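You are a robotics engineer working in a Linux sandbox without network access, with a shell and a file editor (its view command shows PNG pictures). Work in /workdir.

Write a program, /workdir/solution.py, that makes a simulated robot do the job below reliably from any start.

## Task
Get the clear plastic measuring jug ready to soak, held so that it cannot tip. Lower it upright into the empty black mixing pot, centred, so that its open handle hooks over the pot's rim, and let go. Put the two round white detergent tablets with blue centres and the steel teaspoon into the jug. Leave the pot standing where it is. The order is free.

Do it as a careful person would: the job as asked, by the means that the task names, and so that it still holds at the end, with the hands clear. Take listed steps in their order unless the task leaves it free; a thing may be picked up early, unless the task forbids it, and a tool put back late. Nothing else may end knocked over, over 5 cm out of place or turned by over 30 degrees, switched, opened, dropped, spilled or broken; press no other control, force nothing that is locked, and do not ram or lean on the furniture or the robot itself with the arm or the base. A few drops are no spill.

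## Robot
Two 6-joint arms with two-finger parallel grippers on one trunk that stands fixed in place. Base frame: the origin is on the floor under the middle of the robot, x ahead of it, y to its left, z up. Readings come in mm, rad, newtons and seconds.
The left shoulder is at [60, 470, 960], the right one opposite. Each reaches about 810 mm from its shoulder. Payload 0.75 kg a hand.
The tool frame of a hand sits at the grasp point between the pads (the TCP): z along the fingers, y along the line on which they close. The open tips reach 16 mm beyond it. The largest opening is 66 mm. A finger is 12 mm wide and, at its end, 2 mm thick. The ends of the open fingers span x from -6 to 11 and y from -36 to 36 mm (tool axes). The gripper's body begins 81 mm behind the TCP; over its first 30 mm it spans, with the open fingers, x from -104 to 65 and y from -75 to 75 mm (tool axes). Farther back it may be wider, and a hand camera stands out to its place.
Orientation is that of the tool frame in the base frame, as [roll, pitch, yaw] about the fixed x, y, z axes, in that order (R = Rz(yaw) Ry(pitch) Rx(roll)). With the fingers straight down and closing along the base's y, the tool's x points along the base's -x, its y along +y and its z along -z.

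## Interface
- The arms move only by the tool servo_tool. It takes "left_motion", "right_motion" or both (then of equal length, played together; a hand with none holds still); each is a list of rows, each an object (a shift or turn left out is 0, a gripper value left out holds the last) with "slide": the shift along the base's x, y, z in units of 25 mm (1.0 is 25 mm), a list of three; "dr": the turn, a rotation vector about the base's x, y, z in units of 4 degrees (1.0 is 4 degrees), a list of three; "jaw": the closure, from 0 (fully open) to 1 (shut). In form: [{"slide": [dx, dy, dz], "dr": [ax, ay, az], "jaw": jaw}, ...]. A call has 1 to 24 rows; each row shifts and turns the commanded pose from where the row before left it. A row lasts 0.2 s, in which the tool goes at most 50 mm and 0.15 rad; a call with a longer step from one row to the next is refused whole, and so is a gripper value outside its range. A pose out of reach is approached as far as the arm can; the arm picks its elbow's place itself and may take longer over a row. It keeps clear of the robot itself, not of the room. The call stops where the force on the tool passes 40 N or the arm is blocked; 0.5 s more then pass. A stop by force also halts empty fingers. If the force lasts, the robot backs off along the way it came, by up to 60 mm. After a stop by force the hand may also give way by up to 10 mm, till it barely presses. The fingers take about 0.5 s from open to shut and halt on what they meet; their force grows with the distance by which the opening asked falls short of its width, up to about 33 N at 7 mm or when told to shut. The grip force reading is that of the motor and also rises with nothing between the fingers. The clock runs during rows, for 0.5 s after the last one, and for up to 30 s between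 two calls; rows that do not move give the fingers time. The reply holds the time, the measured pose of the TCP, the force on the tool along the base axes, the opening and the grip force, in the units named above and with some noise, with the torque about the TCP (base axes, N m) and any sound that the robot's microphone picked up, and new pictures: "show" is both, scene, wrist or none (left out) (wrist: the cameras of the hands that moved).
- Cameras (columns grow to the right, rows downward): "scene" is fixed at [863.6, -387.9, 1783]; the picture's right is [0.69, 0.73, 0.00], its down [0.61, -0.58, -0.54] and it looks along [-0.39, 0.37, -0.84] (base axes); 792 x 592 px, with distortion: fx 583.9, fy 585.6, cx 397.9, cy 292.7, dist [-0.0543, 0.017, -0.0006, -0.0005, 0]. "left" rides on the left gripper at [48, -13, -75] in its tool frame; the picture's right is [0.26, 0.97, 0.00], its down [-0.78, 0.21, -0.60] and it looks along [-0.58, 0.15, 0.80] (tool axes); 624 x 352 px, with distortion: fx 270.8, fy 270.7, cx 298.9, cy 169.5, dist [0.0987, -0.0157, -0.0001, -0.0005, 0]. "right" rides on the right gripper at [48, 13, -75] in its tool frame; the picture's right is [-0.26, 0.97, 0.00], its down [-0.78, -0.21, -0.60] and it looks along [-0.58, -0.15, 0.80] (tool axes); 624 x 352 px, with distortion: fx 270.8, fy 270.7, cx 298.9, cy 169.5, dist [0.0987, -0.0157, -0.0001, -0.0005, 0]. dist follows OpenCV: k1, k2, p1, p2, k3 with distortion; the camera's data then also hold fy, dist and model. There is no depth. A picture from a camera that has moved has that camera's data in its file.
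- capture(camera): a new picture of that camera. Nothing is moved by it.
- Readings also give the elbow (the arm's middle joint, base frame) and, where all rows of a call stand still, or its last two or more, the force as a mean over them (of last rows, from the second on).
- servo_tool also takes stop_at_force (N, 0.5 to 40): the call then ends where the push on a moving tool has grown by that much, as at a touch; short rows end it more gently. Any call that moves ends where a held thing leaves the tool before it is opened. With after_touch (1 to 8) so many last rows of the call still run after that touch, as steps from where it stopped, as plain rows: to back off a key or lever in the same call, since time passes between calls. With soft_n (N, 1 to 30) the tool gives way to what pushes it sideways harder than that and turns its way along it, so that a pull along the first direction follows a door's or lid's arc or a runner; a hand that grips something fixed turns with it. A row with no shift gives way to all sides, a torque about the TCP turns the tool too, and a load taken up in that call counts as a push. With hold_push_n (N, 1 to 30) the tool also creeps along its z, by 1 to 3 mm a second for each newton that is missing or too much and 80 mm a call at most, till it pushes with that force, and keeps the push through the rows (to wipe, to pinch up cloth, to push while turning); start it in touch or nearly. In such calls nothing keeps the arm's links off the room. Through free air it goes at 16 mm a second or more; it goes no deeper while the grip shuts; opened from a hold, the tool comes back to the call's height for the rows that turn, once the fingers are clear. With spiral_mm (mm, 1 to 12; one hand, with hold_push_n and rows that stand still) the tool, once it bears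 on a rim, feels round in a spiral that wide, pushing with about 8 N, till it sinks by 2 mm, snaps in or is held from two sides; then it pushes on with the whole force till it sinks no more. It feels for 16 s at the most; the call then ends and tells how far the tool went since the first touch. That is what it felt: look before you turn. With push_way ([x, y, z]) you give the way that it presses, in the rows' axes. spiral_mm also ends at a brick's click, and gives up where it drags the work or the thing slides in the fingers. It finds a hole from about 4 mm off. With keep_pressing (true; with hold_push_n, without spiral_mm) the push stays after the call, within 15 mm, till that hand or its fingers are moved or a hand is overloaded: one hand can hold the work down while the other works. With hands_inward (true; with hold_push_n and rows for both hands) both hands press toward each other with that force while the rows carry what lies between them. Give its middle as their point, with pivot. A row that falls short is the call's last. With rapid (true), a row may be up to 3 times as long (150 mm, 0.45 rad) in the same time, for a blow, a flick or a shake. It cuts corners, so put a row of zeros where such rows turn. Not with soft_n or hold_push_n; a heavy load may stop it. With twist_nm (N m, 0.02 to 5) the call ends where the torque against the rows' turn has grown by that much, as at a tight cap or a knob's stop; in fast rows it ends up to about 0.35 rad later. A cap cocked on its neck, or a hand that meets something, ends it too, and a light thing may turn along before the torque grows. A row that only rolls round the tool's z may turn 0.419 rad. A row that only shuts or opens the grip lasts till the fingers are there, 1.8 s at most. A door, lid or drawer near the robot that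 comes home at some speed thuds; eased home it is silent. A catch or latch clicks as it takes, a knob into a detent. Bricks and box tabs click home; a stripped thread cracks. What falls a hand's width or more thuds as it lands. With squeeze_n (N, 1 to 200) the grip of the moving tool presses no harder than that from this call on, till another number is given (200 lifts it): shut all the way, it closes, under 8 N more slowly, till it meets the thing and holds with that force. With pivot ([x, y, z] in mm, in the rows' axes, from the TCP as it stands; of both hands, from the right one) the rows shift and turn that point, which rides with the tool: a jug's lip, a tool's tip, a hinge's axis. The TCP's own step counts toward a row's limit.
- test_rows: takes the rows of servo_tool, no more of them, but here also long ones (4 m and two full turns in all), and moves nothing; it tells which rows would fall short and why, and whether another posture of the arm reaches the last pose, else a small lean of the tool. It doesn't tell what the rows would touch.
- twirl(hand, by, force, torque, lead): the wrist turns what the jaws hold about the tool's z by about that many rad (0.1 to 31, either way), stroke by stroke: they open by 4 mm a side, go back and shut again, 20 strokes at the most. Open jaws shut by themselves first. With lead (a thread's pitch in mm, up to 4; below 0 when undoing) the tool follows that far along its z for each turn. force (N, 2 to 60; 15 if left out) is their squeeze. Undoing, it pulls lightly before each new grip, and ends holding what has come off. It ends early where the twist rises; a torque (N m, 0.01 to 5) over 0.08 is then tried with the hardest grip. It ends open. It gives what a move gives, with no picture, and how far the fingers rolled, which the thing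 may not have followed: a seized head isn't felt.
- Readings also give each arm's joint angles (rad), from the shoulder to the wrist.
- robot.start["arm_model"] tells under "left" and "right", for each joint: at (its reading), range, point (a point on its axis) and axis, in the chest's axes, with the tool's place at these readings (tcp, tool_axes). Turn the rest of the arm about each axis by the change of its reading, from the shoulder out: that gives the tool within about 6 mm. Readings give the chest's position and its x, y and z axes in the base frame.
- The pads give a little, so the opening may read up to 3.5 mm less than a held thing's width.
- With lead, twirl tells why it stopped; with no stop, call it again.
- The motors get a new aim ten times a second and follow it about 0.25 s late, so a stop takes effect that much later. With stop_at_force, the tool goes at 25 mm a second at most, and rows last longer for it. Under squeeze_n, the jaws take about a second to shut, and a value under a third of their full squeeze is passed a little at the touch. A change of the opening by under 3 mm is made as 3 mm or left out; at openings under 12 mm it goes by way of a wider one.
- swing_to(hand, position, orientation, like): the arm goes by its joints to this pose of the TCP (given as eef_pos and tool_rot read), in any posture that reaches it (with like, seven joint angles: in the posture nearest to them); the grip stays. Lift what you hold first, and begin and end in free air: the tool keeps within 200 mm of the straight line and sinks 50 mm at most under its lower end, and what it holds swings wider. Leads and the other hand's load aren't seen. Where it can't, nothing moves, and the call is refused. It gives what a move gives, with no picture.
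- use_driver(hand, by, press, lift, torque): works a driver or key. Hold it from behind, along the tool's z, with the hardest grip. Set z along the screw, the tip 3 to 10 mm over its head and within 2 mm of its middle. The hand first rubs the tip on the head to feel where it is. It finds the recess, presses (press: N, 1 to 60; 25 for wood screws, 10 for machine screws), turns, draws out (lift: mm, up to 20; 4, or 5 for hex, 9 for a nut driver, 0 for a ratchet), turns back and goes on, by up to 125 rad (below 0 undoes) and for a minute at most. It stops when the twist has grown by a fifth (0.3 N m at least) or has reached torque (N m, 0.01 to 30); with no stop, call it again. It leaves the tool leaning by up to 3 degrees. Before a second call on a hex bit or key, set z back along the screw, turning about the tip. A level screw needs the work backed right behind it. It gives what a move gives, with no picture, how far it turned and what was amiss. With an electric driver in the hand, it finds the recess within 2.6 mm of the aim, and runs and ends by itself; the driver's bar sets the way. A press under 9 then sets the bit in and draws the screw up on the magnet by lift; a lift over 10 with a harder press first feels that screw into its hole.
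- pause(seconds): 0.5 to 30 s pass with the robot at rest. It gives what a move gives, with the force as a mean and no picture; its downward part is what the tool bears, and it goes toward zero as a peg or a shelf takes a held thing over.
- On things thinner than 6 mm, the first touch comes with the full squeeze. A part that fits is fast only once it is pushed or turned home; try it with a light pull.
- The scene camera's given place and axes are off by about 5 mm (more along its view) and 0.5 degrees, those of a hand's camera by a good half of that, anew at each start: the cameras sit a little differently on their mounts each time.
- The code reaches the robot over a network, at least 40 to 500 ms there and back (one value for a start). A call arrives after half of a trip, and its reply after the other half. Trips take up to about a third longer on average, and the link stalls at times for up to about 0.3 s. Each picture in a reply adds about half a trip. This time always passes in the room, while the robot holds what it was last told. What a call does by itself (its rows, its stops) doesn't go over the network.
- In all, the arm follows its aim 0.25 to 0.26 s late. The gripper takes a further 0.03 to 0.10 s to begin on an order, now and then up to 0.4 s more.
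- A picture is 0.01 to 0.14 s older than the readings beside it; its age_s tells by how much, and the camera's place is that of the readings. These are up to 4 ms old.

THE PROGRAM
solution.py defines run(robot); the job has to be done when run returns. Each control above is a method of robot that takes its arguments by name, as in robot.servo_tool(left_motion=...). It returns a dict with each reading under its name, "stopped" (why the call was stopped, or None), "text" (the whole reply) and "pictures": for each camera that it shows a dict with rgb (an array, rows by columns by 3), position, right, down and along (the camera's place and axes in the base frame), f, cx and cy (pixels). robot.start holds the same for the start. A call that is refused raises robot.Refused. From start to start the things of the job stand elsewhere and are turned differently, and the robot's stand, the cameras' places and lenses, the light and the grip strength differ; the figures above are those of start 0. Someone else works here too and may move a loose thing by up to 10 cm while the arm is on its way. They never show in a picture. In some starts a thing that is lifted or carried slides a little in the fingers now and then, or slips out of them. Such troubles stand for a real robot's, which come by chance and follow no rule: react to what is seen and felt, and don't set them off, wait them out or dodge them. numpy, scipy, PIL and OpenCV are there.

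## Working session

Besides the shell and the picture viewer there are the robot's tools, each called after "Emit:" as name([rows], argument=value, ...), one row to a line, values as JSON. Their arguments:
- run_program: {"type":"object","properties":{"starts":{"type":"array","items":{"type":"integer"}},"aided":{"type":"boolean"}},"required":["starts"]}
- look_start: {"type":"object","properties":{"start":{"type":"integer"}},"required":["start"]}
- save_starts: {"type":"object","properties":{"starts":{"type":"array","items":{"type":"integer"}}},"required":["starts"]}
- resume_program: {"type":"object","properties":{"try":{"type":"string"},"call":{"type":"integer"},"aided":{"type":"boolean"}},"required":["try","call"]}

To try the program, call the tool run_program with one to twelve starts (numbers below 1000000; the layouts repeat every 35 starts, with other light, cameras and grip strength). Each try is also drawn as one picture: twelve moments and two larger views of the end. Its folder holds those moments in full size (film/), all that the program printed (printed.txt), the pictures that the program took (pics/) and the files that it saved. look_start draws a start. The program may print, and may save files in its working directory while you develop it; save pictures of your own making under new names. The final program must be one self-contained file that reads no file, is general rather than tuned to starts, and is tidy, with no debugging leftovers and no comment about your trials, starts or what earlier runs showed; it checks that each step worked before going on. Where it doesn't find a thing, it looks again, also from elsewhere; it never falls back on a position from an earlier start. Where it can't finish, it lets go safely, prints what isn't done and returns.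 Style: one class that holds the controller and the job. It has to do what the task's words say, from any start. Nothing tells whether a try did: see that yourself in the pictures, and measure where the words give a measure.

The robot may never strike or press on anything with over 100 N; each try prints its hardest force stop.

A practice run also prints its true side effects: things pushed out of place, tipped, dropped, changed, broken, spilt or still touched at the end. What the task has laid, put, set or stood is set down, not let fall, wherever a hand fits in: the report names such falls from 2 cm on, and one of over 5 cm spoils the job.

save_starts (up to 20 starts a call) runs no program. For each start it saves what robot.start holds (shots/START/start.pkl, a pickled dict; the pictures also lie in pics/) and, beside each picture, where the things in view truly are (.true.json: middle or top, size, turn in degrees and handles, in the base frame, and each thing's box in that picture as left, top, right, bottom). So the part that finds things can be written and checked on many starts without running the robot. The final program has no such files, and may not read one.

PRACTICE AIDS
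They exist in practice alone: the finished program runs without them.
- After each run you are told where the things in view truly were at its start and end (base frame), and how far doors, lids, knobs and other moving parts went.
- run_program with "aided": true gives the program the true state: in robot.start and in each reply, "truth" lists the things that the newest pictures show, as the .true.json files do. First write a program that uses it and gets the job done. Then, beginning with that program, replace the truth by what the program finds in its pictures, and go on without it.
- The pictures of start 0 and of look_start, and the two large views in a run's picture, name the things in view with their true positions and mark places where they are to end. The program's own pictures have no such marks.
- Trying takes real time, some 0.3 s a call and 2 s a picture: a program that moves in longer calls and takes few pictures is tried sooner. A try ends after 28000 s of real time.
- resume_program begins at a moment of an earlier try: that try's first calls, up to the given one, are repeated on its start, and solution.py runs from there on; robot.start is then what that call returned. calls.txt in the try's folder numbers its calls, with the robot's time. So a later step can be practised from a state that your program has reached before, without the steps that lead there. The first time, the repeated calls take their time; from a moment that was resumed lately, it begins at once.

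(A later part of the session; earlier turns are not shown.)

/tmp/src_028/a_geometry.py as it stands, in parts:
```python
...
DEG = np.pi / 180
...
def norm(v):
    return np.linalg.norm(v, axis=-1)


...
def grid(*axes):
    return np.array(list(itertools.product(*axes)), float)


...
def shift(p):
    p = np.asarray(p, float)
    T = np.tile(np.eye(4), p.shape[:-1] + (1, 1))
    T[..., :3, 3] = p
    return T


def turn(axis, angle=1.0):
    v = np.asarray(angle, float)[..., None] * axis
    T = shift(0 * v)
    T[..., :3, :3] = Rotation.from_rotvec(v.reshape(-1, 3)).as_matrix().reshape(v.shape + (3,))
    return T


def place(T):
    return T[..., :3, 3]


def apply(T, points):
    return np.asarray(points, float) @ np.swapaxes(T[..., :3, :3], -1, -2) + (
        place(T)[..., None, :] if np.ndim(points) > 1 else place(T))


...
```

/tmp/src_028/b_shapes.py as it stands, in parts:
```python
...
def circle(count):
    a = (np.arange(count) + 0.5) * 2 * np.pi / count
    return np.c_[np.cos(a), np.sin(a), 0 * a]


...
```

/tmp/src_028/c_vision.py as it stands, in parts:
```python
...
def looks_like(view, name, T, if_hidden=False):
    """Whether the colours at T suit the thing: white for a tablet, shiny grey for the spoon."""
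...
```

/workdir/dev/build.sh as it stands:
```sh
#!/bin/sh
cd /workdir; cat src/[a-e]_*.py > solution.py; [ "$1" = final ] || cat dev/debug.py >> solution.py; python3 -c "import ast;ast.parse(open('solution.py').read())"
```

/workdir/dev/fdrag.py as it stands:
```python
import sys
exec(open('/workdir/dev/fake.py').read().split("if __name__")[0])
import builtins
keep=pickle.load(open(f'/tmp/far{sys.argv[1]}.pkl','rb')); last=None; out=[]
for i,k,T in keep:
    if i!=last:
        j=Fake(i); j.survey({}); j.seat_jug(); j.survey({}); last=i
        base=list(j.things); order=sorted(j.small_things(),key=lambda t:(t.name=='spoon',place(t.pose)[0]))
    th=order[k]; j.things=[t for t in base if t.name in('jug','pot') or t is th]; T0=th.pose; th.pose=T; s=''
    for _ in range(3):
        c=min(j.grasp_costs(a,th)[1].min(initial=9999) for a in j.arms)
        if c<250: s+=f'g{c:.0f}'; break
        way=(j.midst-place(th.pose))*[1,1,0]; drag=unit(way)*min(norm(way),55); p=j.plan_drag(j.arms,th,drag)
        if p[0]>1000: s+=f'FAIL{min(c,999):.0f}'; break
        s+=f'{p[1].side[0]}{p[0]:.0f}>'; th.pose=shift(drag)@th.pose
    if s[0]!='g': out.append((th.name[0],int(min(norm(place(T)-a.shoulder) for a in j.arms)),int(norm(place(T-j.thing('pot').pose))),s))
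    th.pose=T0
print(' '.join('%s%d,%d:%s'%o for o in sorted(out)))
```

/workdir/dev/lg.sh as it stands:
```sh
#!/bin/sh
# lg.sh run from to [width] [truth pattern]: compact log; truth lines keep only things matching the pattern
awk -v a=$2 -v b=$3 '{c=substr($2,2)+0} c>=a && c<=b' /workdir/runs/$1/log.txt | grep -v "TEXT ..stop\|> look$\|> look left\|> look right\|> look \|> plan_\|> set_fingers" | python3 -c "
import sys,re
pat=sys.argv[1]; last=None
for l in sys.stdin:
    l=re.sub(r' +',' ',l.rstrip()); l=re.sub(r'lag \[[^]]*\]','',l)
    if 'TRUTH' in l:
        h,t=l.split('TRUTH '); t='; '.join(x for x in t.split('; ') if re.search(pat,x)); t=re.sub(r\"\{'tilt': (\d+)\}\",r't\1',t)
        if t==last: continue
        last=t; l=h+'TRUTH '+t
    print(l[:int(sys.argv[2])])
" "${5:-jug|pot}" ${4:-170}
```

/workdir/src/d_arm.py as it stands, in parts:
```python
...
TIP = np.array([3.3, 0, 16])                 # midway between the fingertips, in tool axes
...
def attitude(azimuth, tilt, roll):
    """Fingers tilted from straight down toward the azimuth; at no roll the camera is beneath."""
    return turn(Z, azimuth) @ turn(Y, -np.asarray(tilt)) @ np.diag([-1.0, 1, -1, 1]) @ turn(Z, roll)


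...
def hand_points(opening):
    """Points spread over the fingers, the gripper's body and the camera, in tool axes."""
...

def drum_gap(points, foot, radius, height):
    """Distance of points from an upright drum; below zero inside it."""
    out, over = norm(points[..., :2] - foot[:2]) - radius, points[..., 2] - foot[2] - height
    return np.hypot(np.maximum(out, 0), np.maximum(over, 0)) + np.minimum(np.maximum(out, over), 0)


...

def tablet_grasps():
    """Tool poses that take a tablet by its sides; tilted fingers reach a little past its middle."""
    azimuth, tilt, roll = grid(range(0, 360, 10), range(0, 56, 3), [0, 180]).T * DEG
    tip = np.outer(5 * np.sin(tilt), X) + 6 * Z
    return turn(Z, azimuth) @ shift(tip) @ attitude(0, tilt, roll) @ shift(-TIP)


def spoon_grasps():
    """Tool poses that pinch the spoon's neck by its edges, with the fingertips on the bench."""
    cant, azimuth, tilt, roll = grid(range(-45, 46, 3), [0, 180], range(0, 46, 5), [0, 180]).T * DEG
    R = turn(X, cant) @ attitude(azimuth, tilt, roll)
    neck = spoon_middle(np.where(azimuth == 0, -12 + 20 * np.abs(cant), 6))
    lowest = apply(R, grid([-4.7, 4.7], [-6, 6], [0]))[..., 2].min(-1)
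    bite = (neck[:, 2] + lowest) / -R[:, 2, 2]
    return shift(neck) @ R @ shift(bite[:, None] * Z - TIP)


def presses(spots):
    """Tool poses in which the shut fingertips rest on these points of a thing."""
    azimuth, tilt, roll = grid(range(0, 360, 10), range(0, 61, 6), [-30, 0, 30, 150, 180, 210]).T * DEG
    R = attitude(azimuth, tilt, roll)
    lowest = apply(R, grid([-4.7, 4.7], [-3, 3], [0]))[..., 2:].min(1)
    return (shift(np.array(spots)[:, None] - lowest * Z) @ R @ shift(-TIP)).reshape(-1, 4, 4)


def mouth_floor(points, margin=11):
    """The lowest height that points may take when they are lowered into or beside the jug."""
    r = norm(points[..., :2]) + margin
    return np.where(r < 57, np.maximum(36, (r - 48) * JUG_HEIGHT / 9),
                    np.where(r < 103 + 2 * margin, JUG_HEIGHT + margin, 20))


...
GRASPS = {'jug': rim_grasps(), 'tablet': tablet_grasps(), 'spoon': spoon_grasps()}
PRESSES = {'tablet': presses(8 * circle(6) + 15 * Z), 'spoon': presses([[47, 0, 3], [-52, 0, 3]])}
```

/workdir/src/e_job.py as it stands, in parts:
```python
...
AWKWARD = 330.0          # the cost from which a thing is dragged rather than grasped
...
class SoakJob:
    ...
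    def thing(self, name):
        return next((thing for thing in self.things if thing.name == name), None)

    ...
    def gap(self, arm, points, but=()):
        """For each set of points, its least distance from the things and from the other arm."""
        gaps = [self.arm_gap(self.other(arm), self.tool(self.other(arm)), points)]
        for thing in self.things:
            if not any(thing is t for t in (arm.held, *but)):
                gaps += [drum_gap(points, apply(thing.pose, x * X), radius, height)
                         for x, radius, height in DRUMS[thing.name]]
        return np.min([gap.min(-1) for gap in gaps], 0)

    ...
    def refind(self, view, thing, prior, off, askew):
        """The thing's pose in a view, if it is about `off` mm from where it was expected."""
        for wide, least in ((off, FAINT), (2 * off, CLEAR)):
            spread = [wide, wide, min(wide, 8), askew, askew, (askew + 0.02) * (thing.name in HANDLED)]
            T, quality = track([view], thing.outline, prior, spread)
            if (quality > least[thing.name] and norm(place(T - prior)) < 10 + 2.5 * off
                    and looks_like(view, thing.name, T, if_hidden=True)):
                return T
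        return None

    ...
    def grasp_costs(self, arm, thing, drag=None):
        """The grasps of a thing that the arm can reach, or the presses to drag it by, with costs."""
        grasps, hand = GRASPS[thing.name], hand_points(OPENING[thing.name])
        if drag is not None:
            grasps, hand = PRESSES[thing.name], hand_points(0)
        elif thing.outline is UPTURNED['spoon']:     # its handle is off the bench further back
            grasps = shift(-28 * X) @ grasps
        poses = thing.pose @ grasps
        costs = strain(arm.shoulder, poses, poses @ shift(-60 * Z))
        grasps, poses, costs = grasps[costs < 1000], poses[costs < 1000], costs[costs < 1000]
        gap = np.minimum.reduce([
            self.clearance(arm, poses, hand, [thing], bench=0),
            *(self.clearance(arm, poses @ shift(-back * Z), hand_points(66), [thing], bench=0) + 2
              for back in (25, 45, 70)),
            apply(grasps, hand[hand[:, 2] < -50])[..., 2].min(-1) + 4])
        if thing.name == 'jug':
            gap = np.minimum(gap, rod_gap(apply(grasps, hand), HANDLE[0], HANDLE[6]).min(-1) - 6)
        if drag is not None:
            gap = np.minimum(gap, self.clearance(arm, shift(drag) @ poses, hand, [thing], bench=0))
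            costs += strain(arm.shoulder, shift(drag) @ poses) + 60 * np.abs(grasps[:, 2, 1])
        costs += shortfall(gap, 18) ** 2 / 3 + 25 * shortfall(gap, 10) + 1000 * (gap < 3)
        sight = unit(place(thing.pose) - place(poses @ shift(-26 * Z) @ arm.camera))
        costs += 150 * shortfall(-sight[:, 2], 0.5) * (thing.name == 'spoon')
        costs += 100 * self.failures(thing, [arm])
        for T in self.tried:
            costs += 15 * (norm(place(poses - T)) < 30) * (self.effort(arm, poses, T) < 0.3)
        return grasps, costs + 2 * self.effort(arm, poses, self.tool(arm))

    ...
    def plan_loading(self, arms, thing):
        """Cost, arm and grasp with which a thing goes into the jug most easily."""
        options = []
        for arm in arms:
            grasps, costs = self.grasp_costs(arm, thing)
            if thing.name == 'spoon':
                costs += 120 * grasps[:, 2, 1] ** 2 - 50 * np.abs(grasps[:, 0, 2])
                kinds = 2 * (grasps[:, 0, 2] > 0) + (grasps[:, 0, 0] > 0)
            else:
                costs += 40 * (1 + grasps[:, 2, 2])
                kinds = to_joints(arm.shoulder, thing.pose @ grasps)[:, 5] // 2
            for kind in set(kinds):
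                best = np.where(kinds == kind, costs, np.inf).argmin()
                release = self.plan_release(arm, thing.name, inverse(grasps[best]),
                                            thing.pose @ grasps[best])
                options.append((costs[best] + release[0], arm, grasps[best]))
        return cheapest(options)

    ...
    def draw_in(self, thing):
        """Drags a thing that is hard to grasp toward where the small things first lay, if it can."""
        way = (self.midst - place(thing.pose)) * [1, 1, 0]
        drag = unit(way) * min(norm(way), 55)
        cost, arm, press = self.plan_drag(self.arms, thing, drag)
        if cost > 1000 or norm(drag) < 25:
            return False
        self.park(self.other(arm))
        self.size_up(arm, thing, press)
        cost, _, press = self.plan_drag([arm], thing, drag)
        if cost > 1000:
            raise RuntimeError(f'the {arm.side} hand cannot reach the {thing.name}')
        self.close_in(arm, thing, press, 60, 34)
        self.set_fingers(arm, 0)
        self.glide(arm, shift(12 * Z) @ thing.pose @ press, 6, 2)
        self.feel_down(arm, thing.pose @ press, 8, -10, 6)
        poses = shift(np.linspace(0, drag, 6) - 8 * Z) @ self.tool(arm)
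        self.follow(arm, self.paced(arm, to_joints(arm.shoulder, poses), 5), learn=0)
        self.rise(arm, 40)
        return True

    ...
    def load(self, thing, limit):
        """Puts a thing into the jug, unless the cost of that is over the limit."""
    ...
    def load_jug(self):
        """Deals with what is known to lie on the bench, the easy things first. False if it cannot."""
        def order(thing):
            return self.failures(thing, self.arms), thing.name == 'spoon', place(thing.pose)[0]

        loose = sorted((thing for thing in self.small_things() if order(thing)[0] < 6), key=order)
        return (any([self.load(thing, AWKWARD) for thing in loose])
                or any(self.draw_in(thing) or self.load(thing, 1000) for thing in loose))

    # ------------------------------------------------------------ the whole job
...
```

View /tmp/v.png

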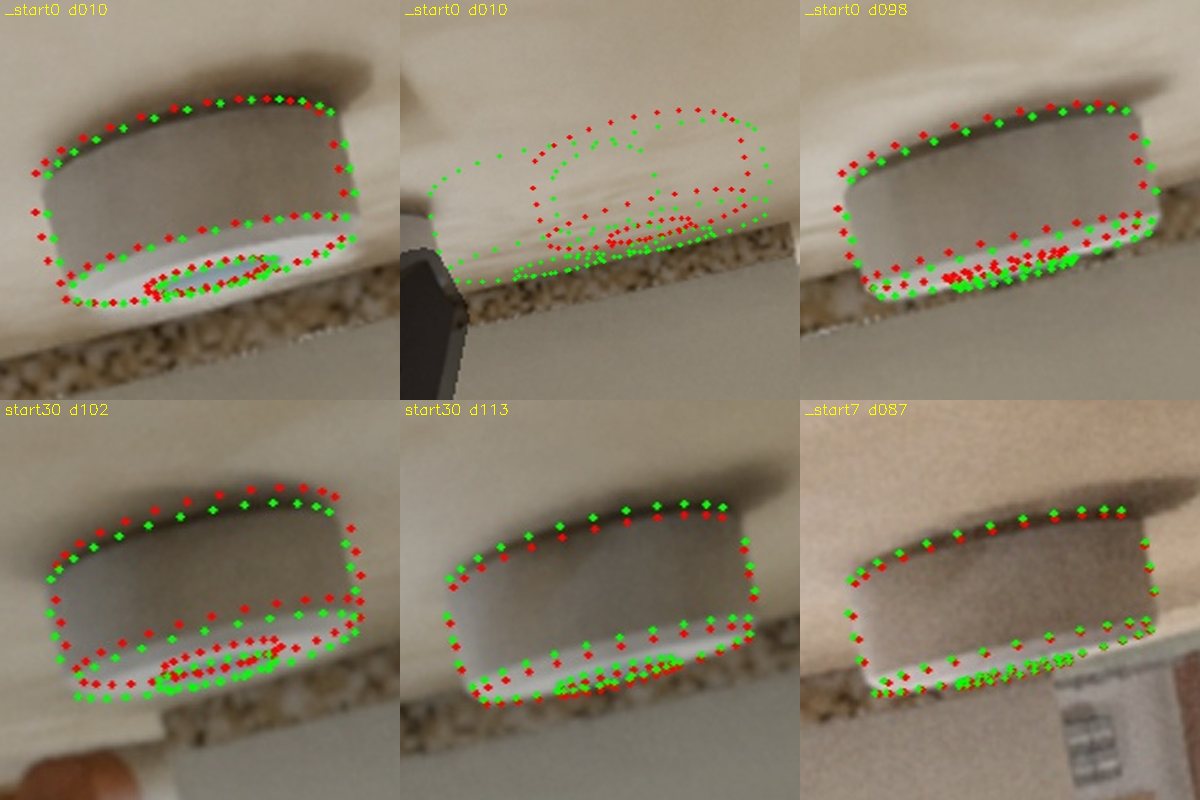

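```bash
cd /workdir && cat > /tmp/e.py <<'EOF'
import sys; sys.path.insert(0,'dev'); from ed import *
s=open(A).read()
a=s.index("def presses(spots):"); b=s.index("def mouth_floor(")
s=s[:a]+'''def spoon_presses():
    """Tool poses in which the shut fingertips rest on the spoon's bowl or on its handle."""
    x, azimuth, tilt, roll = grid([47, -52], range(0, 360, 10), range(0, 55, 6), [0, 180]).T
    tip = np.c_[x, 0 * x, 3 + 4.7 * np.sin(tilt * DEG)]
    return shift(tip) @ attitude(azimuth * DEG, tilt * DEG, roll * DEG) @ shift(-TIP)


'''+s[b:]
a=s.index("def tablet_grasps():"); b=s.index("def spoon_grasps(")
s=s[:a]+'''def tablet_grasps():
    """Tool poses that take a tablet by its sides, a little past its middle or, at need, short of it."""
    short, azimuth, tilt, roll = grid([0, 1], range(0, 360, 10), range(0, 58, 3), [0, 180]).T
    tip = np.where(short[:, None], [-3, 0, 8], np.outer(5 * np.sin(tilt * DEG), X) + 6 * Z)
    poses = turn(Z, azimuth * DEG) @ shift(tip) @ attitude(0, tilt * DEG, roll * DEG) @ shift(-TIP)
    return poses[tilt >= 36 * short]


'''+s[b:]
open(A,'w').write(s)
sub(A,"PRESSES = {'tablet': presses(8 * circle(6) + 15 * Z), 'spoon': presses([[47, 0, 3], [-52, 0, 3]])}","PRESSES = spoon_presses()")
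sub(A,'''def drum_gap(points, foot, radius, height):
    """Distance of points from an upright drum; below zero inside it."""
    out, over = norm(points[..., :2] - foot[:2]) - radius, points[..., 2] - foot[2] - height
''','''def drum_gap(points, foot, radius, height, taper):
    """Distance of points from an upright drum that narrows downward; below zero inside it."""
    over = points[..., 2] - foot[2] - height
    out = norm(points[..., :2] - foot[:2]) - radius - taper * np.minimum(over, 0)
''')
sub(J,"""                gaps += [drum_gap(points, apply(thing.pose, x * X), radius, height)
""","""                taper = 0.12 * (thing.name == 'pot')
                gaps += [drum_gap(points, apply(thing.pose, x * X), radius, height, taper)
""")
sub(J,"PRESSES[thing.name], hand_points(0)","PRESSES, hand_points(0)")
sub(J," + 60 * np.abs(grasps[:, 2, 1])","")
sub(J,"costs += 40 * (1 + grasps[:, 2, 2])","costs += 40 * (1 + grasps[:, 2, 2]) + 60 * (apply(grasps, TIP)[:, 2] > 7)")
sub(J,'''        """Drags a thing that is hard to grasp toward''','''        """Drags the spoon, if it can, toward''')
sub(J,"toward where the small things first lay, if it can.","toward where the small things first lay.")
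sub(J,"""        return (any([self.load(thing, AWKWARD) for thing in loose])
                or any(self.draw_in(thing) or self.load(thing, 1000) for thing in loose))""","""        return (any([self.load(thing, AWKWARD) for thing in loose])
                or any(self.draw_in(thing) for thing in loose if thing.name == 'spoon')
                or any(self.load(thing, 1000) for thing in loose))""")
sub(J,"""            if (quality > least[thing.name] and norm(place(T - prior)) < 10 + 2.5 * off
                    and looks_like(view, thing.name, T, if_hidden=True)):""","""            if (quality > least[thing.name] and norm(place(T - prior)) < 10 + 2.5 * off
                    and (quality > 0.7 or looks_like(view, thing.name, T, if_hidden=True))):""")
EOF
python3 /tmp/e.py; sed -i "s/        way=(j.midst/        if th.name=='tablet': s+=f'X{min(c,999):.0f}'; break\n        way=(j.midst/" dev/fdrag.py
(timeout 570 python3 dev/fdrag.py 0 > /tmp/a.txt 2>&1 & timeout 570 python3 dev/fdrag.py 17 > /tmp/b.txt 2>&1; wait; cat /tmp/a.txt /tmp/b.txt)
```

```text
s720,309:r62>g95 s747,336:r174>r60>g52 s748,339:r255>r69>g66 s754,412:r86>g9 s765,356:r63>g15 s767,363:r288>g15 s769,421:r92>g17 s771,428:r61>g48 s776,503:r81>g44 s780,342:r116>g26 s782,380:r82>g48 s795,421:FAIL999 s796,397:FAIL999 t525,115:X999 t543,131:X375 t545,134:X999 t685,105:X999 t739,336:X283 t750,345:X999 t754,344:X999 t759,356:X999 t760,174:X999 t761,355:X999 t772,367:X999 t778,290:X265 t783,338:X999 t790,379:X999 t790,382:X999 t792,369:X999 t793,377:X999 t794,359:X999 t797,318:X999
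s756,351:r143>g8 s759,456:r93>g21 s763,455:r121>g17 s767,436:r105>g28 s770,426:r61>g31 s773,432:r151>g33 s775,338:r119>g24 s777,380:r308>g24 s781,454:r312>g58 s798,408:FAIL999 t674,104:X255 t702,122:X999 t778,254:X405 t778,295:X261 t779,391:X277 t782,287:X426 t782,293:X999 t783,271:X999 t784,261:X999 t784,301:X999 t791,302:X999 t796,287:X999 t797,366:X999
```

```bash
cd /workdir && (timeout 570 python3 dev/fake.py 0 17 > /tmp/a.txt 2>&1 & timeout 570 python3 dev/fake.py 17 35 > /tmp/b.txt 2>&1; wait; cat /tmp/a.txt /tmp/b.txt | cut -c1-200); sh dev/build.sh
```

```text
 0 | jug l t39 | tab r t12 low114 | tab r t48 low114 | spo r t40 c3 low68  !things 9 go_through/glide/jug 
 1 | jug l t48 | tab r t12 low109 | tab r t27 low104 | spo r t40 c21 low50  !body-bench 11 go_through/glide/spoon 
 2 | jug l t39 | tab r t0 low112 | tab r t39 low121 | spo r t35 c0 low69  !things 9 go_through/glide/jug 
 3 | jug l t39 | tab r t9 low117 | tab r t48 low119 | spo r t46 c24 low68  !things 9 go_through/glide/jug 
 4 | jug l t39 | tab r t30 low126 | tab r t42 low131 | spo r t41 c12 low75  !things 9 go_through/glide/jug 
 5 | jug r t57 | tab r t3 low107 | tab r t33 low107 | spo r t45 c39 low56  !bend 56 go_through/seat_jug/jug 
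 6 | jug l t39 | tab r t15 low122 | tab r t42 low131 | spo r t38 c15 low72  !things 9 go_through/glide/jug 
 7 | jug l t57 | tab r t15 low115 | tab r t45 low114 | spo r t40 c3 low68  
 8 | jug l t57 | tab r t6 low110 | tab r t45 low114 | spo r t47 c45 low71  !body-bench 11 go_through/glide/spoon 
 9 | jug l t45 | tab r t30 low110 | tab r t42 low116 | spo r t35 c0 low62  
10 | jug l t57 | tab r t6 low120 | tab r t45 low132 | spo r t42 c15 low75  
11 | jug r t54 | tab r t21 low102 | tab r t33 low106 | spo r t39 c18 low50  !things 10 go_through/glide/jug !bend 58 go_through/seat_jug/jug 
12 | jug l t36 | tab l t48 low99 | tab l t51 low97 | spo r t40 c21 low146  !things 9 go_through/glide/jug !bend 51 travel/put_in_jug/spoon !body-bench 10 go_through/glide/tablet 
13 | jug l t57 | tab r t6 low107 | tab r t33 low107 | spo r t35 c0 low47  
14 | jug l t39 | tab r t18 low110 | tab r t48 low114 | spo r t38 c15 low61  !things 9 go_through/glide/jug 
15 | jug l t54 | tab r t21 low123 | tab r t45 low125 | spo r t40 c0 low73  
16 | jug l t39 | tab r t9 low113 | tab r t48 low124 | spo r t39 c27 low72  !things 9 go_through/glide/jug 
17 | jug l t39 | tab r t27 low111 | tab r t48 low119 | spo r t37 c12 low59  !things 9 go_through/glide/jug 
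18 | jug l t57 | tab r t9 low110 | tab r t27 low104 | spo r t37 c12 low52  
19 | jug l t57 | tab r t39 low114 | tab r t42 low120 | spo r t36 c21 low63  
20 | jug l t42 | tab r t21 low110 | tab r t42 low121 | spo r t40 c0 low68  
21 | jug l t39 | tab r t15 low120 | tab r t39 low115 | spo r t46 c36 low69  !things 9 go_through/glide/jug 
22 | jug l t57 | tab r t36 low117 | tab r t33 low117 | spo r t44 c21 low67  !things 9 go_through/glide/tablet !bend 47 travel/put_in_jug/tablet 
23 | jug l t57 | tab r t15 low115 | tab r t45 low114 | spo r t35 c0 low56  
24 | jug l t54 | tab r t18 low109 | tab r t42 low116 | spo r t38 c15 low58  
25 | jug l t45 | tab r t6 low113 | tab r t42 low120 | spo r t35 c3 low66  
26 | jug l t48 | tab r t3 low109 | tab r t33 low107 | spo r t26 c9 low65  
27 | jug l t57 | tab r t27 low103 | tab r t33 low103 | spo r t40 c0 low56  
28 | jug l t57 | tab r t24 low110 | tab r t42 low120 | spo r t36 c9 low72  
29 | jug l t36 | tab r t9 low110 | tab r t48 low121 | spo r t43 c33 low63  !things 9 go_through/glide/jug 
30 | jug l t39 | tab r t6 low120 | tab r t42 low131 | spo r t46 c42 low78  !things 9 go_through/glide/jug 
31 | jug l t54 | tab r t30 low110 | tab r t39 low121 | spo r t30 c3 low67  
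32 | jug r t54 | tab r t9 low106 | tab r t33 low103 | spo r t35 c3 low59  !bend 59 go_through/seat_jug/jug 
33 | jug l t57 | tab r t33 low120 | tab r t42 low126 | spo r t35 c3 low68  
34 | jug l t39 | tab r t3 low112 | tab r t48 low119 | spo r t39 c18 low61  !things 9 go_through/glide/jug 
```

Emit:
run_program(starts=[180,186,207,197,215,187,142,143,144,147,148,149])

```text
start 180: the program ran to its end; ended at 312 s after 138 calls; force stops 0; side effects: none; picture: runs/032_start180/film.png
truly, at the start (base frame, mm): measuring jug middle [524.0, 85.0, 932.0], turned 51.0 degrees; mixing pot middle [416.0, -116.0, 927.0], turned 48.0 degrees; detergent tablet middle [643.0, -163.0, 868.0], turned 45.0 degrees; detergent tablet middle [514.0, -238.0, 868.0], turned 103.0 degrees; teaspoon middle [731.0, -242.0, 867.0], turned -91.0 degrees
truly, at the end (base frame, mm): measuring jug middle [432.0, -107.0, 963.0], turned 35.0 degrees; mixing pot middle [416.0, -117.0, 927.0], turned 49.0 degrees; detergent tablet middle [432.0, -85.0, 913.0], turned -33.0 degrees; detergent tablet middle [401.0, -137.0, 903.0], turned 158.0 degrees; teaspoon middle [424.0, -108.0, 944.0], turned 4.0 degrees
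truly, parts that move: front right carcass screw slides from -1 (shut) to 23 (open) mm: 0 at the start, 0 to 0 on the way, 0 at the end; back right carcass screw slides from -1 (shut) to 23 (open) mm: 0 at the start, 0 to 0 on the way, 0 at the end; vice jaw slides from -2 (shut) to 55 (open) mm: -2 at the start, -2 to -2 on the way, -2 at the end; vice handle turns from 0 (shut) to 4900 (open) degrees: 0 at the start, 0 to 0 on the way, 0 at the end; sealant gun rod slides from -1 (shut) to 70 (open) mm: -0 at the start, -0 to -0 on the way, -0 at the end; sealant gun trigger slides from 0 (shut) to 20 (open) mm: -0 at the start, -0 to -0 on the way, -0 at the end
Done: the jug stands in the pot, with both tablets and the teaspoon in it.

start 186: the program ran to its end; ended at 244 s after 144 calls; force stops 0; side effects: none; picture: runs/032_start186/film.png
truly, at the start (base frame, mm): measuring jug middle [492.0, 92.0, 932.0], turned -156.0 degrees; mixing pot middle [424.0, -128.0, 927.0], turned 132.0 degrees; detergent tablet middle [643.0, -163.0, 868.0], turned 45.0 degrees; detergent tablet middle [489.0, -235.0, 868.0], turned 117.0 degrees; teaspoon middle [698.0, -238.0, 867.0], turned 71.0 degrees
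truly, at the end (base frame, mm): measuring jug middle [406.0, -128.0, 952.0], turned -177.0 degrees; mixing pot middle [424.0, -128.0, 927.0], turned 132.0 degrees; detergent tablet middle [445.0, -139.0, 892.0], turned 131.0 degrees; detergent tablet middle [400.0, -120.0, 892.0], turned 88.0 degrees; teaspoon middle [433.0, -134.0, 936.0], turned -139.0 degrees
truly, parts that move: front right carcass screw slides from -1 (shut) to 23 (open) mm: 0 at the start, 0 to 0 on the way, 0 at the end; back right carcass screw slides from -1 (shut) to 23 (open) mm: 0 at the start, 0 to 0 on the way, 0 at the end; vice jaw slides from -2 (shut) to 55 (open) mm: -2 at the start, -2 to -2 on the way, -2 at the end; vice handle turns from 0 (shut) to 4900 (open) degrees: 0 at the start, 0 to 0 on the way, 0 at the end; sealant gun rod slides from -1 (shut) to 70 (open) mm: -0 at the start, -0 to -0 on the way, -0 at the end
Done: the jug stands in the pot, with both tablets and the teaspoon in it.

start 207: the program ran to its end; ended at 301 s after 148 calls; force stops 0; side effects: none; picture: runs/032_start207/film.png
truly, at the start (base frame, mm): measuring jug middle [482.0, 122.0, 932.0], turned 46.0 degrees; mixing pot middle [416.0, -98.0, 927.0], turned 22.0 degrees; detergent tablet middle [643.0, -163.0, 868.0], turned 45.0 degrees; detergent tablet middle [482.0, -224.0, 868.0], turned 113.0 degrees; teaspoon middle [612.0, -269.0, 867.0], turned 179.0 degrees
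truly, at the end (base frame, mm): measuring jug middle [432.0, -85.0, 963.0], turned 37.0 degrees; mixing pot middle [418.0, -97.0, 927.0], turned 22.0 degrees; detergent tablet middle [425.0, -80.0, 902.0], turned 67.0 degrees; detergent tablet middle [400.0, -111.0, 903.0], turned 170.0 degrees; teaspoon middle [428.0, -91.0, 946.0], turned 96.0 degrees
truly, parts that move: front right carcass screw slides from -1 (shut) to 23 (open) mm: 0 at the start, 0 to 0 on the way, 0 at the end; back right carcass screw slides from -1 (shut) to 23 (open) mm: 0 at the start, 0 to 0 on the way, 0 at the end; vice jaw slides from -2 (shut) to 55 (open) mm: -2 at the start, -2 to -2 on the way, -2 at the end; vice handle turns from 0 (shut) to 4900 (open) degrees: 0 at the start, 0 to 0 on the way, 0 at the end; sealant gun rod slides from -1 (shut) to 70 (open) mm: -0 at the start, -0 to -0 on the way, -0 at the end
Trouble: the spoon is not where it was
Done: the jug stands in the pot, with both tablets and the teaspoon in it.

start 197: the program ran to its end; ended at 385 s after 195 calls; force stops 0; side effects: none; picture: runs/032_start197/film.png
truly, at the start (base frame, mm): measuring jug middle [518.0, 151.0, 932.0], turned -157.0 degrees; mixing pot middle [458.0, -64.0, 927.0], turned -130.0 degrees; detergent tablet middle [643.0, -163.0, 868.0], turned 45.0 degrees; detergent tablet middle [593.0, -114.0, 868.0], turned 36.0 degrees; teaspoon middle [727.0, -272.0, 867.0], turned -31.0 degrees
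truly, at the end (base frame, mm): measuring jug middle [440.0, -68.0, 953.0], turned -179.0 degrees; mixing pot middle [458.0, -65.0, 927.0], turned -129.0 degrees; detergent tablet middle [433.0, -54.0, 904.0], turned -34.0 degrees; detergent tablet middle [473.0, -91.0, 894.0], turned -136.0 degrees; teaspoon middle [462.0, -46.0, 948.0], turned -102.0 degrees
truly, parts that move: front right carcass screw slides from -1 (shut) to 23 (open) mm: 0 at the start, 0 to 0 on the way, 0 at the end; back right carcass screw slides from -1 (shut) to 23 (open) mm: 0 at the start, 0 to 0 on the way, 0 at the end; vice jaw slides from -2 (shut) to 55 (open) mm: -2 at the start, -2 to -2 on the way, -2 at the end; sealant gun rod slides from -1 (shut) to 70 (open) mm: -0 at the start, -0 to -0 on the way, -0 at the end; vice handle turns from 0 (shut) to 4900 (open) degrees: 0 at the start, 0 to 0 on the way, 0 at the end; sealant gun trigger slides from 0 (shut) to 20 (open) mm: -0 at the start, -0 to -0 on the way, -0 at the end
Trouble: the jug is not where it was
Trouble: stopped in row 6 (right hand): the held thing left the tool; the commanded pose is now the measured one
Trouble: the tablet is not where it was
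Done: the jug stands in the pot, with both tablets and the teaspoon in it.

start 215: the program ran to its end; ended at 847 s after 544 calls; force stops 0; side effects: none; picture: runs/032_start215/film.png
truly, at the start (base frame, mm): measuring jug middle [524.0, 85.0, 932.0], turned 51.0 degrees; mixing pot middle [416.0, -116.0, 927.0], turned 48.0 degrees; detergent tablet middle [643.0, -163.0, 868.0], turned 45.0 degrees; detergent tablet middle [514.0, -238.0, 868.0], turned 103.0 degrees; teaspoon middle [731.0, -242.0, 867.0], turned -91.0 degrees
truly, at the end (base frame, mm): measuring jug middle [431.0, -105.0, 963.0], turned 37.0 degrees; mixing pot middle [416.0, -116.0, 927.0], turned 49.0 degrees; detergent tablet middle [398.0, -94.0, 915.0], turned -87.0 degrees; detergent tablet middle [437.0, -109.0, 902.0], turned 119.0 degrees; teaspoon middle [691.0, -54.0, 868.0], turned -50.0 degrees
truly, parts that move: front right carcass screw slides from -1 (shut) to 23 (open) mm: 0 at the start, 0 to 0 on the way, 0 at the end; back right carcass screw slides from -1 (shut) to 23 (open) mm: 0 at the start, 0 to 0 on the way, 0 at the end; vice jaw slides from -2 (shut) to 55 (open) mm: -2 at the start, -2 to -2 on the way, -2 at the end; vice handle turns from 0 (shut) to 4900 (open) degrees: 0 at the start, 0 to 0 on the way, 0 at the end; sealant gun rod slides from -1 (shut) to 70 (open) mm: -0 at the start, -0 to -0 on the way, -0 at the end; sealant gun trigger slides from 0 (shut) to 20 (open) mm: -0 at the start, -0 to -0 on the way, -0 at the end
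Trouble: the tablet is not where it was
Trouble: stopped in row 6 (right hand): the held thing left the tool; the commanded pose is now the measured one
Trouble: stopped in row 8 (right hand): the held thing left the tool; the commanded pose is now the measured one
Trouble: stopped in row 6 (right hand): the held thing left the tool; the commanded pose is now the measured one
Trouble: the spoon is not in the fingers
Trouble: the spoon is not in the fingers
Trouble: the right hand has not got where it was sent
Trouble: the spoon is not in the fingers
Trouble: the spoon is not in the fingers
Not done: 1 spoon(s) still on the bench

start 187: the program ran to its end; ended at 277 s after 160 calls; force stops 0; side effects: none; picture: runs/032_start187/film.png
truly, at the start (base frame, mm): measuring jug middle [592.0, 264.0, 932.0], turned -35.0 degrees; mixing pot middle [380.0, 223.0, 927.0], turned -139.0 degrees; detergent tablet middle [643.0, 120.0, 868.0], turned 45.0 degrees; detergent tablet middle [444.0, 102.0, 868.0], turned -82.0 degrees; teaspoon middle [587.0, -1.0, 867.0], turned -176.0 degrees
truly, at the end (base frame, mm): measuring jug middle [393.0, 226.0, 952.0], turned 17.0 degrees; mixing pot middle [376.0, 221.0, 927.0], turned -139.0 degrees; detergent tablet middle [361.0, 238.0, 892.0], turned 67.0 degrees; detergent tablet middle [400.0, 215.0, 892.0], turned 165.0 degrees; teaspoon middle [383.0, 224.0, 933.0], turned 77.0 degrees
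truly, parts that move: front right carcass screw slides from -1 (shut) to 23 (open) mm: 0 at the start, 0 to 0 on the way, 0 at the end; back right carcass screw slides from -1 (shut) to 23 (open) mm: 0 at the start, 0 to 0 on the way, 0 at the end; vice jaw slides from -2 (shut) to 55 (open) mm: -2 at the start, -2 to -2 on the way, -2 at the end; vice handle turns from 0 (shut) to 4900 (open) degrees: 0 at the start, 0 to 0 on the way, 0 at the end; sealant gun rod slides from -1 (shut) to 70 (open) mm: -0 at the start, -0 to -0 on the way, -0 at the end
Done: the jug stands in the pot, with both tablets and the teaspoon in it.

start 142: the program ran to its end; ended at 274 s after 141 calls; force stops 0; side effects: none; picture: runs/032_start142/film.png
truly, at the start (base frame, mm): measuring jug middle [496.0, 189.0, 932.0], turned 20.0 degrees; mixing pot middle [341.0, 35.0, 927.0], turned -67.0 degrees; detergent tablet middle [608.0, -57.0, 868.0], turned 45.0 degrees; detergent tablet middle [433.0, -118.0, 868.0], turned 59.0 degrees; teaspoon middle [515.0, -11.0, 867.0], turned -117.0 degrees; vice handle middle [497.0, -507.0, 777.0], turned to 0.0 degrees (shut 0.0, open 4900.0); vice jaw middle [582.0, -422.0, 813.0], slid to -2.0 (shut -2.0, open 55.0)
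truly, at the end (base frame, mm): measuring jug middle [359.0, 46.0, 952.0], turned 39.0 degrees; mixing pot middle [344.0, 36.0, 927.0], turned -65.0 degrees; detergent tablet middle [322.0, 58.0, 902.0], turned 60.0 degrees; detergent tablet middle [356.0, 44.0, 892.0], turned -131.0 degrees; teaspoon middle [351.0, 37.0, 935.0], turned 55.0 degrees; vice handle middle [497.0, -507.0, 777.0], turned to 0.0 degrees (shut 0.0, open 4900.0)
truly, parts that move: vice handle turns from 0 (shut) to 4900 (open) degrees: 0 at the start, 0 to 0 on the way, 0 at the end; vice jaw slides from -2 (shut) to 55 (open) mm: -2 at the start, -2 to -2 on the way, -2 at the end; front right carcass screw slides from -1 (shut) to 23 (open) mm: 0 at the start, 0 to 0 on the way, 0 at the end; back right carcass screw slides from -1 (shut) to 23 (open) mm: 0 at the start, 0 to 0 on the way, 0 at the end; sealant gun rod slides from -1 (shut) to 70 (open) mm: -0 at the start, -0 to -0 on the way, -0 at the end
Done: the jug stands in the pot, with both tablets and the teaspoon in it.

start 143: the program ran to its end; ended at 183 s after 93 calls; force stops 0; side effects: water jug tipped; picture: runs/032_start143/film.png
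truly, at the start (base frame, mm): measuring jug middle [573.0, 109.0, 932.0], turned 126.0 degrees; mixing pot middle [371.0, 6.0, 927.0], turned -72.0 degrees; detergent tablet middle [643.0, -92.0, 868.0], turned 45.0 degrees; detergent tablet middle [537.0, -182.0, 868.0], turned -122.0 degrees; teaspoon middle [721.0, -240.0, 867.0], turned -29.0 degrees
truly, at the end (base frame, mm): measuring jug middle [542.0, 289.0, 908.0], turned 159.0 degrees; mixing pot middle [371.0, 6.0, 927.0], turned -72.0 degrees; detergent tablet middle [643.0, -92.0, 868.0], turned 45.0 degrees; detergent tablet middle [537.0, -182.0, 868.0], turned -122.0 degrees; teaspoon middle [721.0, -240.0, 867.0], turned -29.0 degrees
truly, parts that move: front right carcass screw slides from -1 (shut) to 23 (open) mm: 0 at the start, 0 to 0 on the way, 0 at the end; back right carcass screw slides from -1 (shut) to 23 (open) mm: 0 at the start, 0 to 0 on the way, 0 at the end; vice jaw slides from -2 (shut) to 55 (open) mm: -2 at the start, -2 to -2 on the way, -2 at the end; vice handle turns from 0 (shut) to 4900 (open) degrees: 0 at the start, 0 to 0 on the way, 0 at the end
Trouble: the jug is not where it was
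Trouble: stopped in row 12 (left hand): the held thing left the tool; the commanded pose is now the measured one
Not done: the jug is not seen standing upright in the pot; 2 tablet(s) still on the bench; 1 spoon(s) still on the bench

start 144: the program ran to its end; ended at 231 s after 146 calls; force stops 0; side effects: none; picture: runs/032_start144/film.png
truly, at the start (base frame, mm): measuring jug middle [584.0, 136.0, 932.0], turned 130.0 degrees; mixing pot middle [404.0, 38.0, 927.0], turned 75.0 degrees; detergent tablet middle [643.0, -92.0, 868.0], turned 45.0 degrees; detergent tablet middle [569.0, -74.0, 868.0], turned -48.0 degrees; teaspoon middle [570.0, -195.0, 867.0], turned 125.0 degrees
truly, at the end (base frame, mm): measuring jug middle [392.0, 51.0, 960.0], turned 133.0 degrees; mixing pot middle [406.0, 39.0, 927.0], turned 75.0 degrees; detergent tablet middle [397.0, 27.0, 900.0], turned 21.0 degrees; detergent tablet middle [402.0, 66.0, 899.0], turned -32.0 degrees; teaspoon middle [408.0, 43.0, 943.0], turned 101.0 degrees
truly, parts that move: front right carcass screw slides from -1 (shut) to 23 (open) mm: 0 at the start, 0 to 0 on the way, 0 at the end; vice jaw slides from -2 (shut) to 55 (open) mm: -2 at the start, -2 to -2 on the way, -2 at the end; sealant gun rod slides from -1 (shut) to 70 (open) mm: -0 at the start, -0 to -0 on the way, -0 at the end; back right carcass screw slides from -1 (shut) to 23 (open) mm: 0 at the start, 0 to 0 on the way, 0 at the end; vice handle turns from 0 (shut) to 4900 (open) degrees: 0 at the start, 0 to 0 on the way, 0 at the end
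Done: the jug stands in the pot, with both tablets and the teaspoon in it.

start 147: the program ran to its end; ended at 290 s after 165 calls; force stops 0; side effects: none; picture: runs/032_start147/film.png
truly, at the start (base frame, mm): measuring jug middle [501.0, 196.0, 932.0], turned 71.0 degrees; mixing pot middle [417.0, -42.0, 927.0], turned -127.0 degrees; detergent tablet middle [643.0, -92.0, 868.0], turned 45.0 degrees; detergent tablet middle [531.0, -153.0, 868.0], turned 127.0 degrees; teaspoon middle [713.0, -238.0, 867.0], turned -148.0 degrees
truly, at the end (base frame, mm): measuring jug middle [430.0, -26.0, 953.0], turned 51.0 degrees; mixing pot middle [418.0, -40.0, 927.0], turned -128.0 degrees; detergent tablet middle [428.0, -27.0, 892.0], turned 55.0 degrees; detergent tablet middle [403.0, -57.0, 892.0], turned -69.0 degrees; teaspoon middle [424.0, -33.0, 935.0], turned 1.0 degrees
truly, parts that move: front right carcass screw slides from -1 (shut) to 23 (open) mm: 0 at the start, 0 to 0 on the way, 0 at the end; back right carcass screw slides from -1 (shut) to 23 (open) mm: 0 at the start, 0 to 0 on the way, 0 at the end; vice jaw slides from -2 (shut) to 55 (open) mm: -2 at the start, -2 to -2 on the way, -2 at the end; vice handle turns from 0 (shut) to 4900 (open) degrees: 0 at the start, 0 to 0 on the way, 0 at the end; sealant gun rod slides from -1 (shut) to 70 (open) mm: -0 at the start, -0 to -0 on the way, -0 at the end
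Trouble: stopped in row 6 (right hand): the held thing left the tool; the commanded pose is now the measured one
Done: the jug stands in the pot, with both tablets and the teaspoon in it.

start 148: the program ran to its end; ended at 242 s after 150 calls; force stops 0; side effects: none; picture: runs/032_start148/film.png
truly, at the start (base frame, mm): measuring jug middle [508.0, 189.0, 932.0], turned 94.0 degrees; mixing pot middle [408.0, -42.0, 927.0], turned -127.0 degrees; detergent tablet middle [643.0, -92.0, 868.0], turned 45.0 degrees; detergent tablet middle [547.0, -233.0, 868.0], turned 0.0 degrees; teaspoon middle [719.0, -204.0, 867.0], turned 117.0 degrees
truly, at the end (base frame, mm): measuring jug middle [426.0, -36.0, 952.0], turned 25.0 degrees; mixing pot middle [409.0, -41.0, 927.0], turned -128.0 degrees; detergent tablet middle [418.0, -27.0, 891.0], turned 62.0 degrees; detergent tablet middle [406.0, -65.0, 893.0], turned 43.0 degrees; teaspoon middle [419.0, -34.0, 936.0], turned 129.0 degrees
truly, parts that move: front right carcass screw slides from -1 (shut) to 23 (open) mm: 0 at the start, 0 to 0 on the way, 0 at the end; back right carcass screw slides from -1 (shut) to 23 (open) mm: 0 at the start, 0 to 0 on the way, 0 at the end; vice jaw slides from -2 (shut) to 55 (open) mm: -2 at the start, -2 to -2 on the way, -2 at the end; vice handle turns from 0 (shut) to 4900 (open) degrees: 0 at the start, 0 to 0 on the way, 0 at the end; sealant gun rod slides from -1 (shut) to 70 (open) mm: -0 at the start, -0 to -0 on the way, -0 at the end
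Done: the jug stands in the pot, with both tablets and the teaspoon in it.

start 149: the program ran to its end; ended at 290 s after 148 calls; force stops 0; side effects: none; picture: runs/032_start149/film.png
truly, at the start (base frame, mm): measuring jug middle [570.0, 145.0, 932.0], turned 179.0 degrees; mixing pot middle [393.0, -16.0, 927.0], turned -21.0 degrees; detergent tablet middle [643.0, -92.0, 868.0], turned 45.0 degrees; detergent tablet middle [540.0, -75.0, 868.0], turned -156.0 degrees; teaspoon middle [578.0, -216.0, 867.0], turned -125.0 degrees
truly, at the end (base frame, mm): measuring jug middle [375.0, -13.0, 963.0], turned 170.0 degrees; mixing pot middle [393.0, -15.0, 927.0], turned -21.0 degrees; detergent tablet middle [385.0, 10.0, 902.0], turned -29.0 degrees; detergent tablet middle [404.0, -39.0, 903.0], turned -26.0 degrees; teaspoon middle [393.0, -18.0, 946.0], turned 21.0 degrees
truly, parts that move: front right carcass screw slides from -1 (shut) to 23 (open) mm: 0 at the start, 0 to 0 on the way, 0 at the end; back right carcass screw slides from -1 (shut) to 23 (open) mm: 0 at the start, 0 to 0 on the way, 0 at the end; vice jaw slides from -2 (shut) to 55 (open) mm: -2 at the start, -2 to -2 on the way, -2 at the end; sealant gun rod slides from -1 (shut) to 70 (open) mm: -0 at the start, -0 to -0 on the way, -0 at the end; vice handle turns from 0 (shut) to 4900 (open) degrees: 0 at the start, 0 to 0 on the way, 0 at the end
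Trouble: the spoon is not where it was
Done: the jug stands in the pot, with both tablets and the teaspoon in it.
```

```bash
cd /workdir && sh dev/lg.sh 032_start143 8 34 160 | grep -v "track tablet\|track spoon" | head -70
```

```text
 17.2 c8 > travel left [300.0 469.9 1160.0 | 180.0 0.0 180.0]
 24.5 c10 at [-0.9 0.4 6.6] [-0.5 -2. -0.1]  F [12. -1.3 8.1] w 66.0
 24.5 c10 > survey {}
 24.5 c11 pot [362.0 7.1 861.9 | 0.0 0.0 -0.0]
 24.5 c11 jug [480.2 117.6 860.1 | 0.0 0.0 126.0]
 24.5 c11 tablet [527.3 -181.7 859.8 | 0.0 0.0 0.0]
 24.5 c11 tablet [632.8 -90.4 860.2 | 0.0 0.0 0.0]
 24.5 c11 spoon [710.5 -239.5 859.9 | 0.0 0.0 -29.6]
 24.5 c11 seat False
 24.5 c11 > seat_jug
 24.5 c11 > size_up left jug [34.2 -44.9 130.8 | 175.1 -38.9 -134.9]
 24.5 c11 > go_and_look left 300 [496.4 171.7 990.9 | 175.1 -38.9 -8.9]
 28.2 c12 width 66.0 grip 0.1
 28.2 c12 > travel left [422.5 173.4 1122.5 | 180.0 -40.0 -9.3]
 35.4 c14 at [ 0.4 -0.8 -2.8] [0.3 1.1 0.4]  F [-9.8 12.2 -6.6] w 66.0
 35.4 c15 track jug d015 q=0.73 [480.4 104.0 861.6 | 2.6 1.5 127.2] moved [ 0.2 -13.6 1.5] [-2.7 1.2 1.1]
 35.4 c15 > close_in left jug [30.5 -47.7 131.1 | 175.3 -35.9 -141.2] 75 41.876981370733034
 35.4 c15 > travel left [463.0 182.9 1050.1 | 171.7 -35.4 -12.0]
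 38.4 c16 at [-1.2 -0.9 1.1] [ 0.2 0.3 -0.3]  F [ 0.9 -0.7 7.1] w 66.0
 38.4 c17 track jug d017 q=0.76 [485.8 109.3 866.0 | 2.6 1.3 128.7] moved [5.4 5.2 4.4] [0.1 0.1 1.5]
 38.4 c17 > glide left [484.4 179.1 1028.0 | 171.8 -35.2 -10.6] 12 2.5
 40.7 c18 at [-0.1 0.6 -2.3] [0.1 0.5 0. ]  F [-11.7 8.2 -2.8] w 66.0
 40.7 c19 track jug d019 q=0.75 [487.1 110.6 866.9 | 2.5 1.3 128.9] moved [1.3 1.3 0.9] [ 0.1 -0.1 0.2]
 42.6 c20 width 40.0 grip 0.0
 42.6 c20 > glide left [507.7 170.1 995.1 | 171.9 -35.3 -10.4] 6 2
 45.0 c21 at [ 0.6 0.5 -1.6] [-0.1 0.1 0. ]  F [-13.1 8.7 -1.5] w 40.0
 45.0 c21 > grip left jug [30.6 -48.5 129.6 | 175.1 -35.8 -141.1]
 46.4 c22 width 5.5 grip 25.0
 46.4 c23 STOPPED stopped in row 12 (left hand): the held thing left the tool; the commanded pose is now the measured one
 49.8 c23 PRINT Trouble: stopped in row 12 (left hand): the held thing left the tool; the commanded pose is now the measured one
 49.8 c23 > make_safe
 49.8 c23 > let_go left
 51.0 c24 width 15.0 grip 0.1
 51.0 c24 > rise left 70
 53.4 c25 > travel left [300.0 469.9 1160.0 | 180.0 0.0 180.0]
 60.8 c27 at [-3. 0.8 4. ] [-0.4 -2.2 0.2]  F [12.1 -1. 8.4] w 15.0
 60.8 c27 > survey {}
 60.8 c28 > go_and_look left 400 [300.0 469.9 1160.0 | 180.0 0.0 180.0]
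 64.2 c29 width 65.8 grip 0.0
 64.2 c29 > travel left [420.9 261.5 1115.6 | -166.1 7.9 147.5]
 66.8 c30 at [ 2.6 2.9 -2.6] [-0.4 0.1 0.2]  F [-14.9 7.2 -8.1] w 65.8
 66.8 c31 track pot d031 q=0.38 [381.4 -15.4 865.0 | -0.9 -0.2 0.0] moved [ 19.5 -22.7 2.8] [-0.9 -0.2 -0. ]
 66.8 c31 track pot d031 q=0.40 [381.8 -16.9 863.2 | -0.7 -0.1 0.0] moved [ 19.9 -24.2 1. ] [-0.7 -0.1 -0. ]
 66.8 c31 > travel left [300.0 469.9 1160.0 | 180.0 0.0 180.0]
 70.8 c32 at [-2.7 -2.1 4.4] [ 0.3 -0.4 -0.3]  F [11.8 -0.1 7.8] w 65.8
 70.8 c32 > go_and_look right 400 [300.0 -470.1 1160.0 | 180.0 0.0 180.0]
 71.8 c33 width 66.0 grip 0.0
 71.8 c33 > travel right [425.4 -258.7 1114.4 | 166.1 7.9 -147.5]
 74.5 c34 at [ 2.5 -1.1 -0.9] [-0. 0.3 -0.3]  F [-11.5 -6.1 -6.1] w 66.0
```

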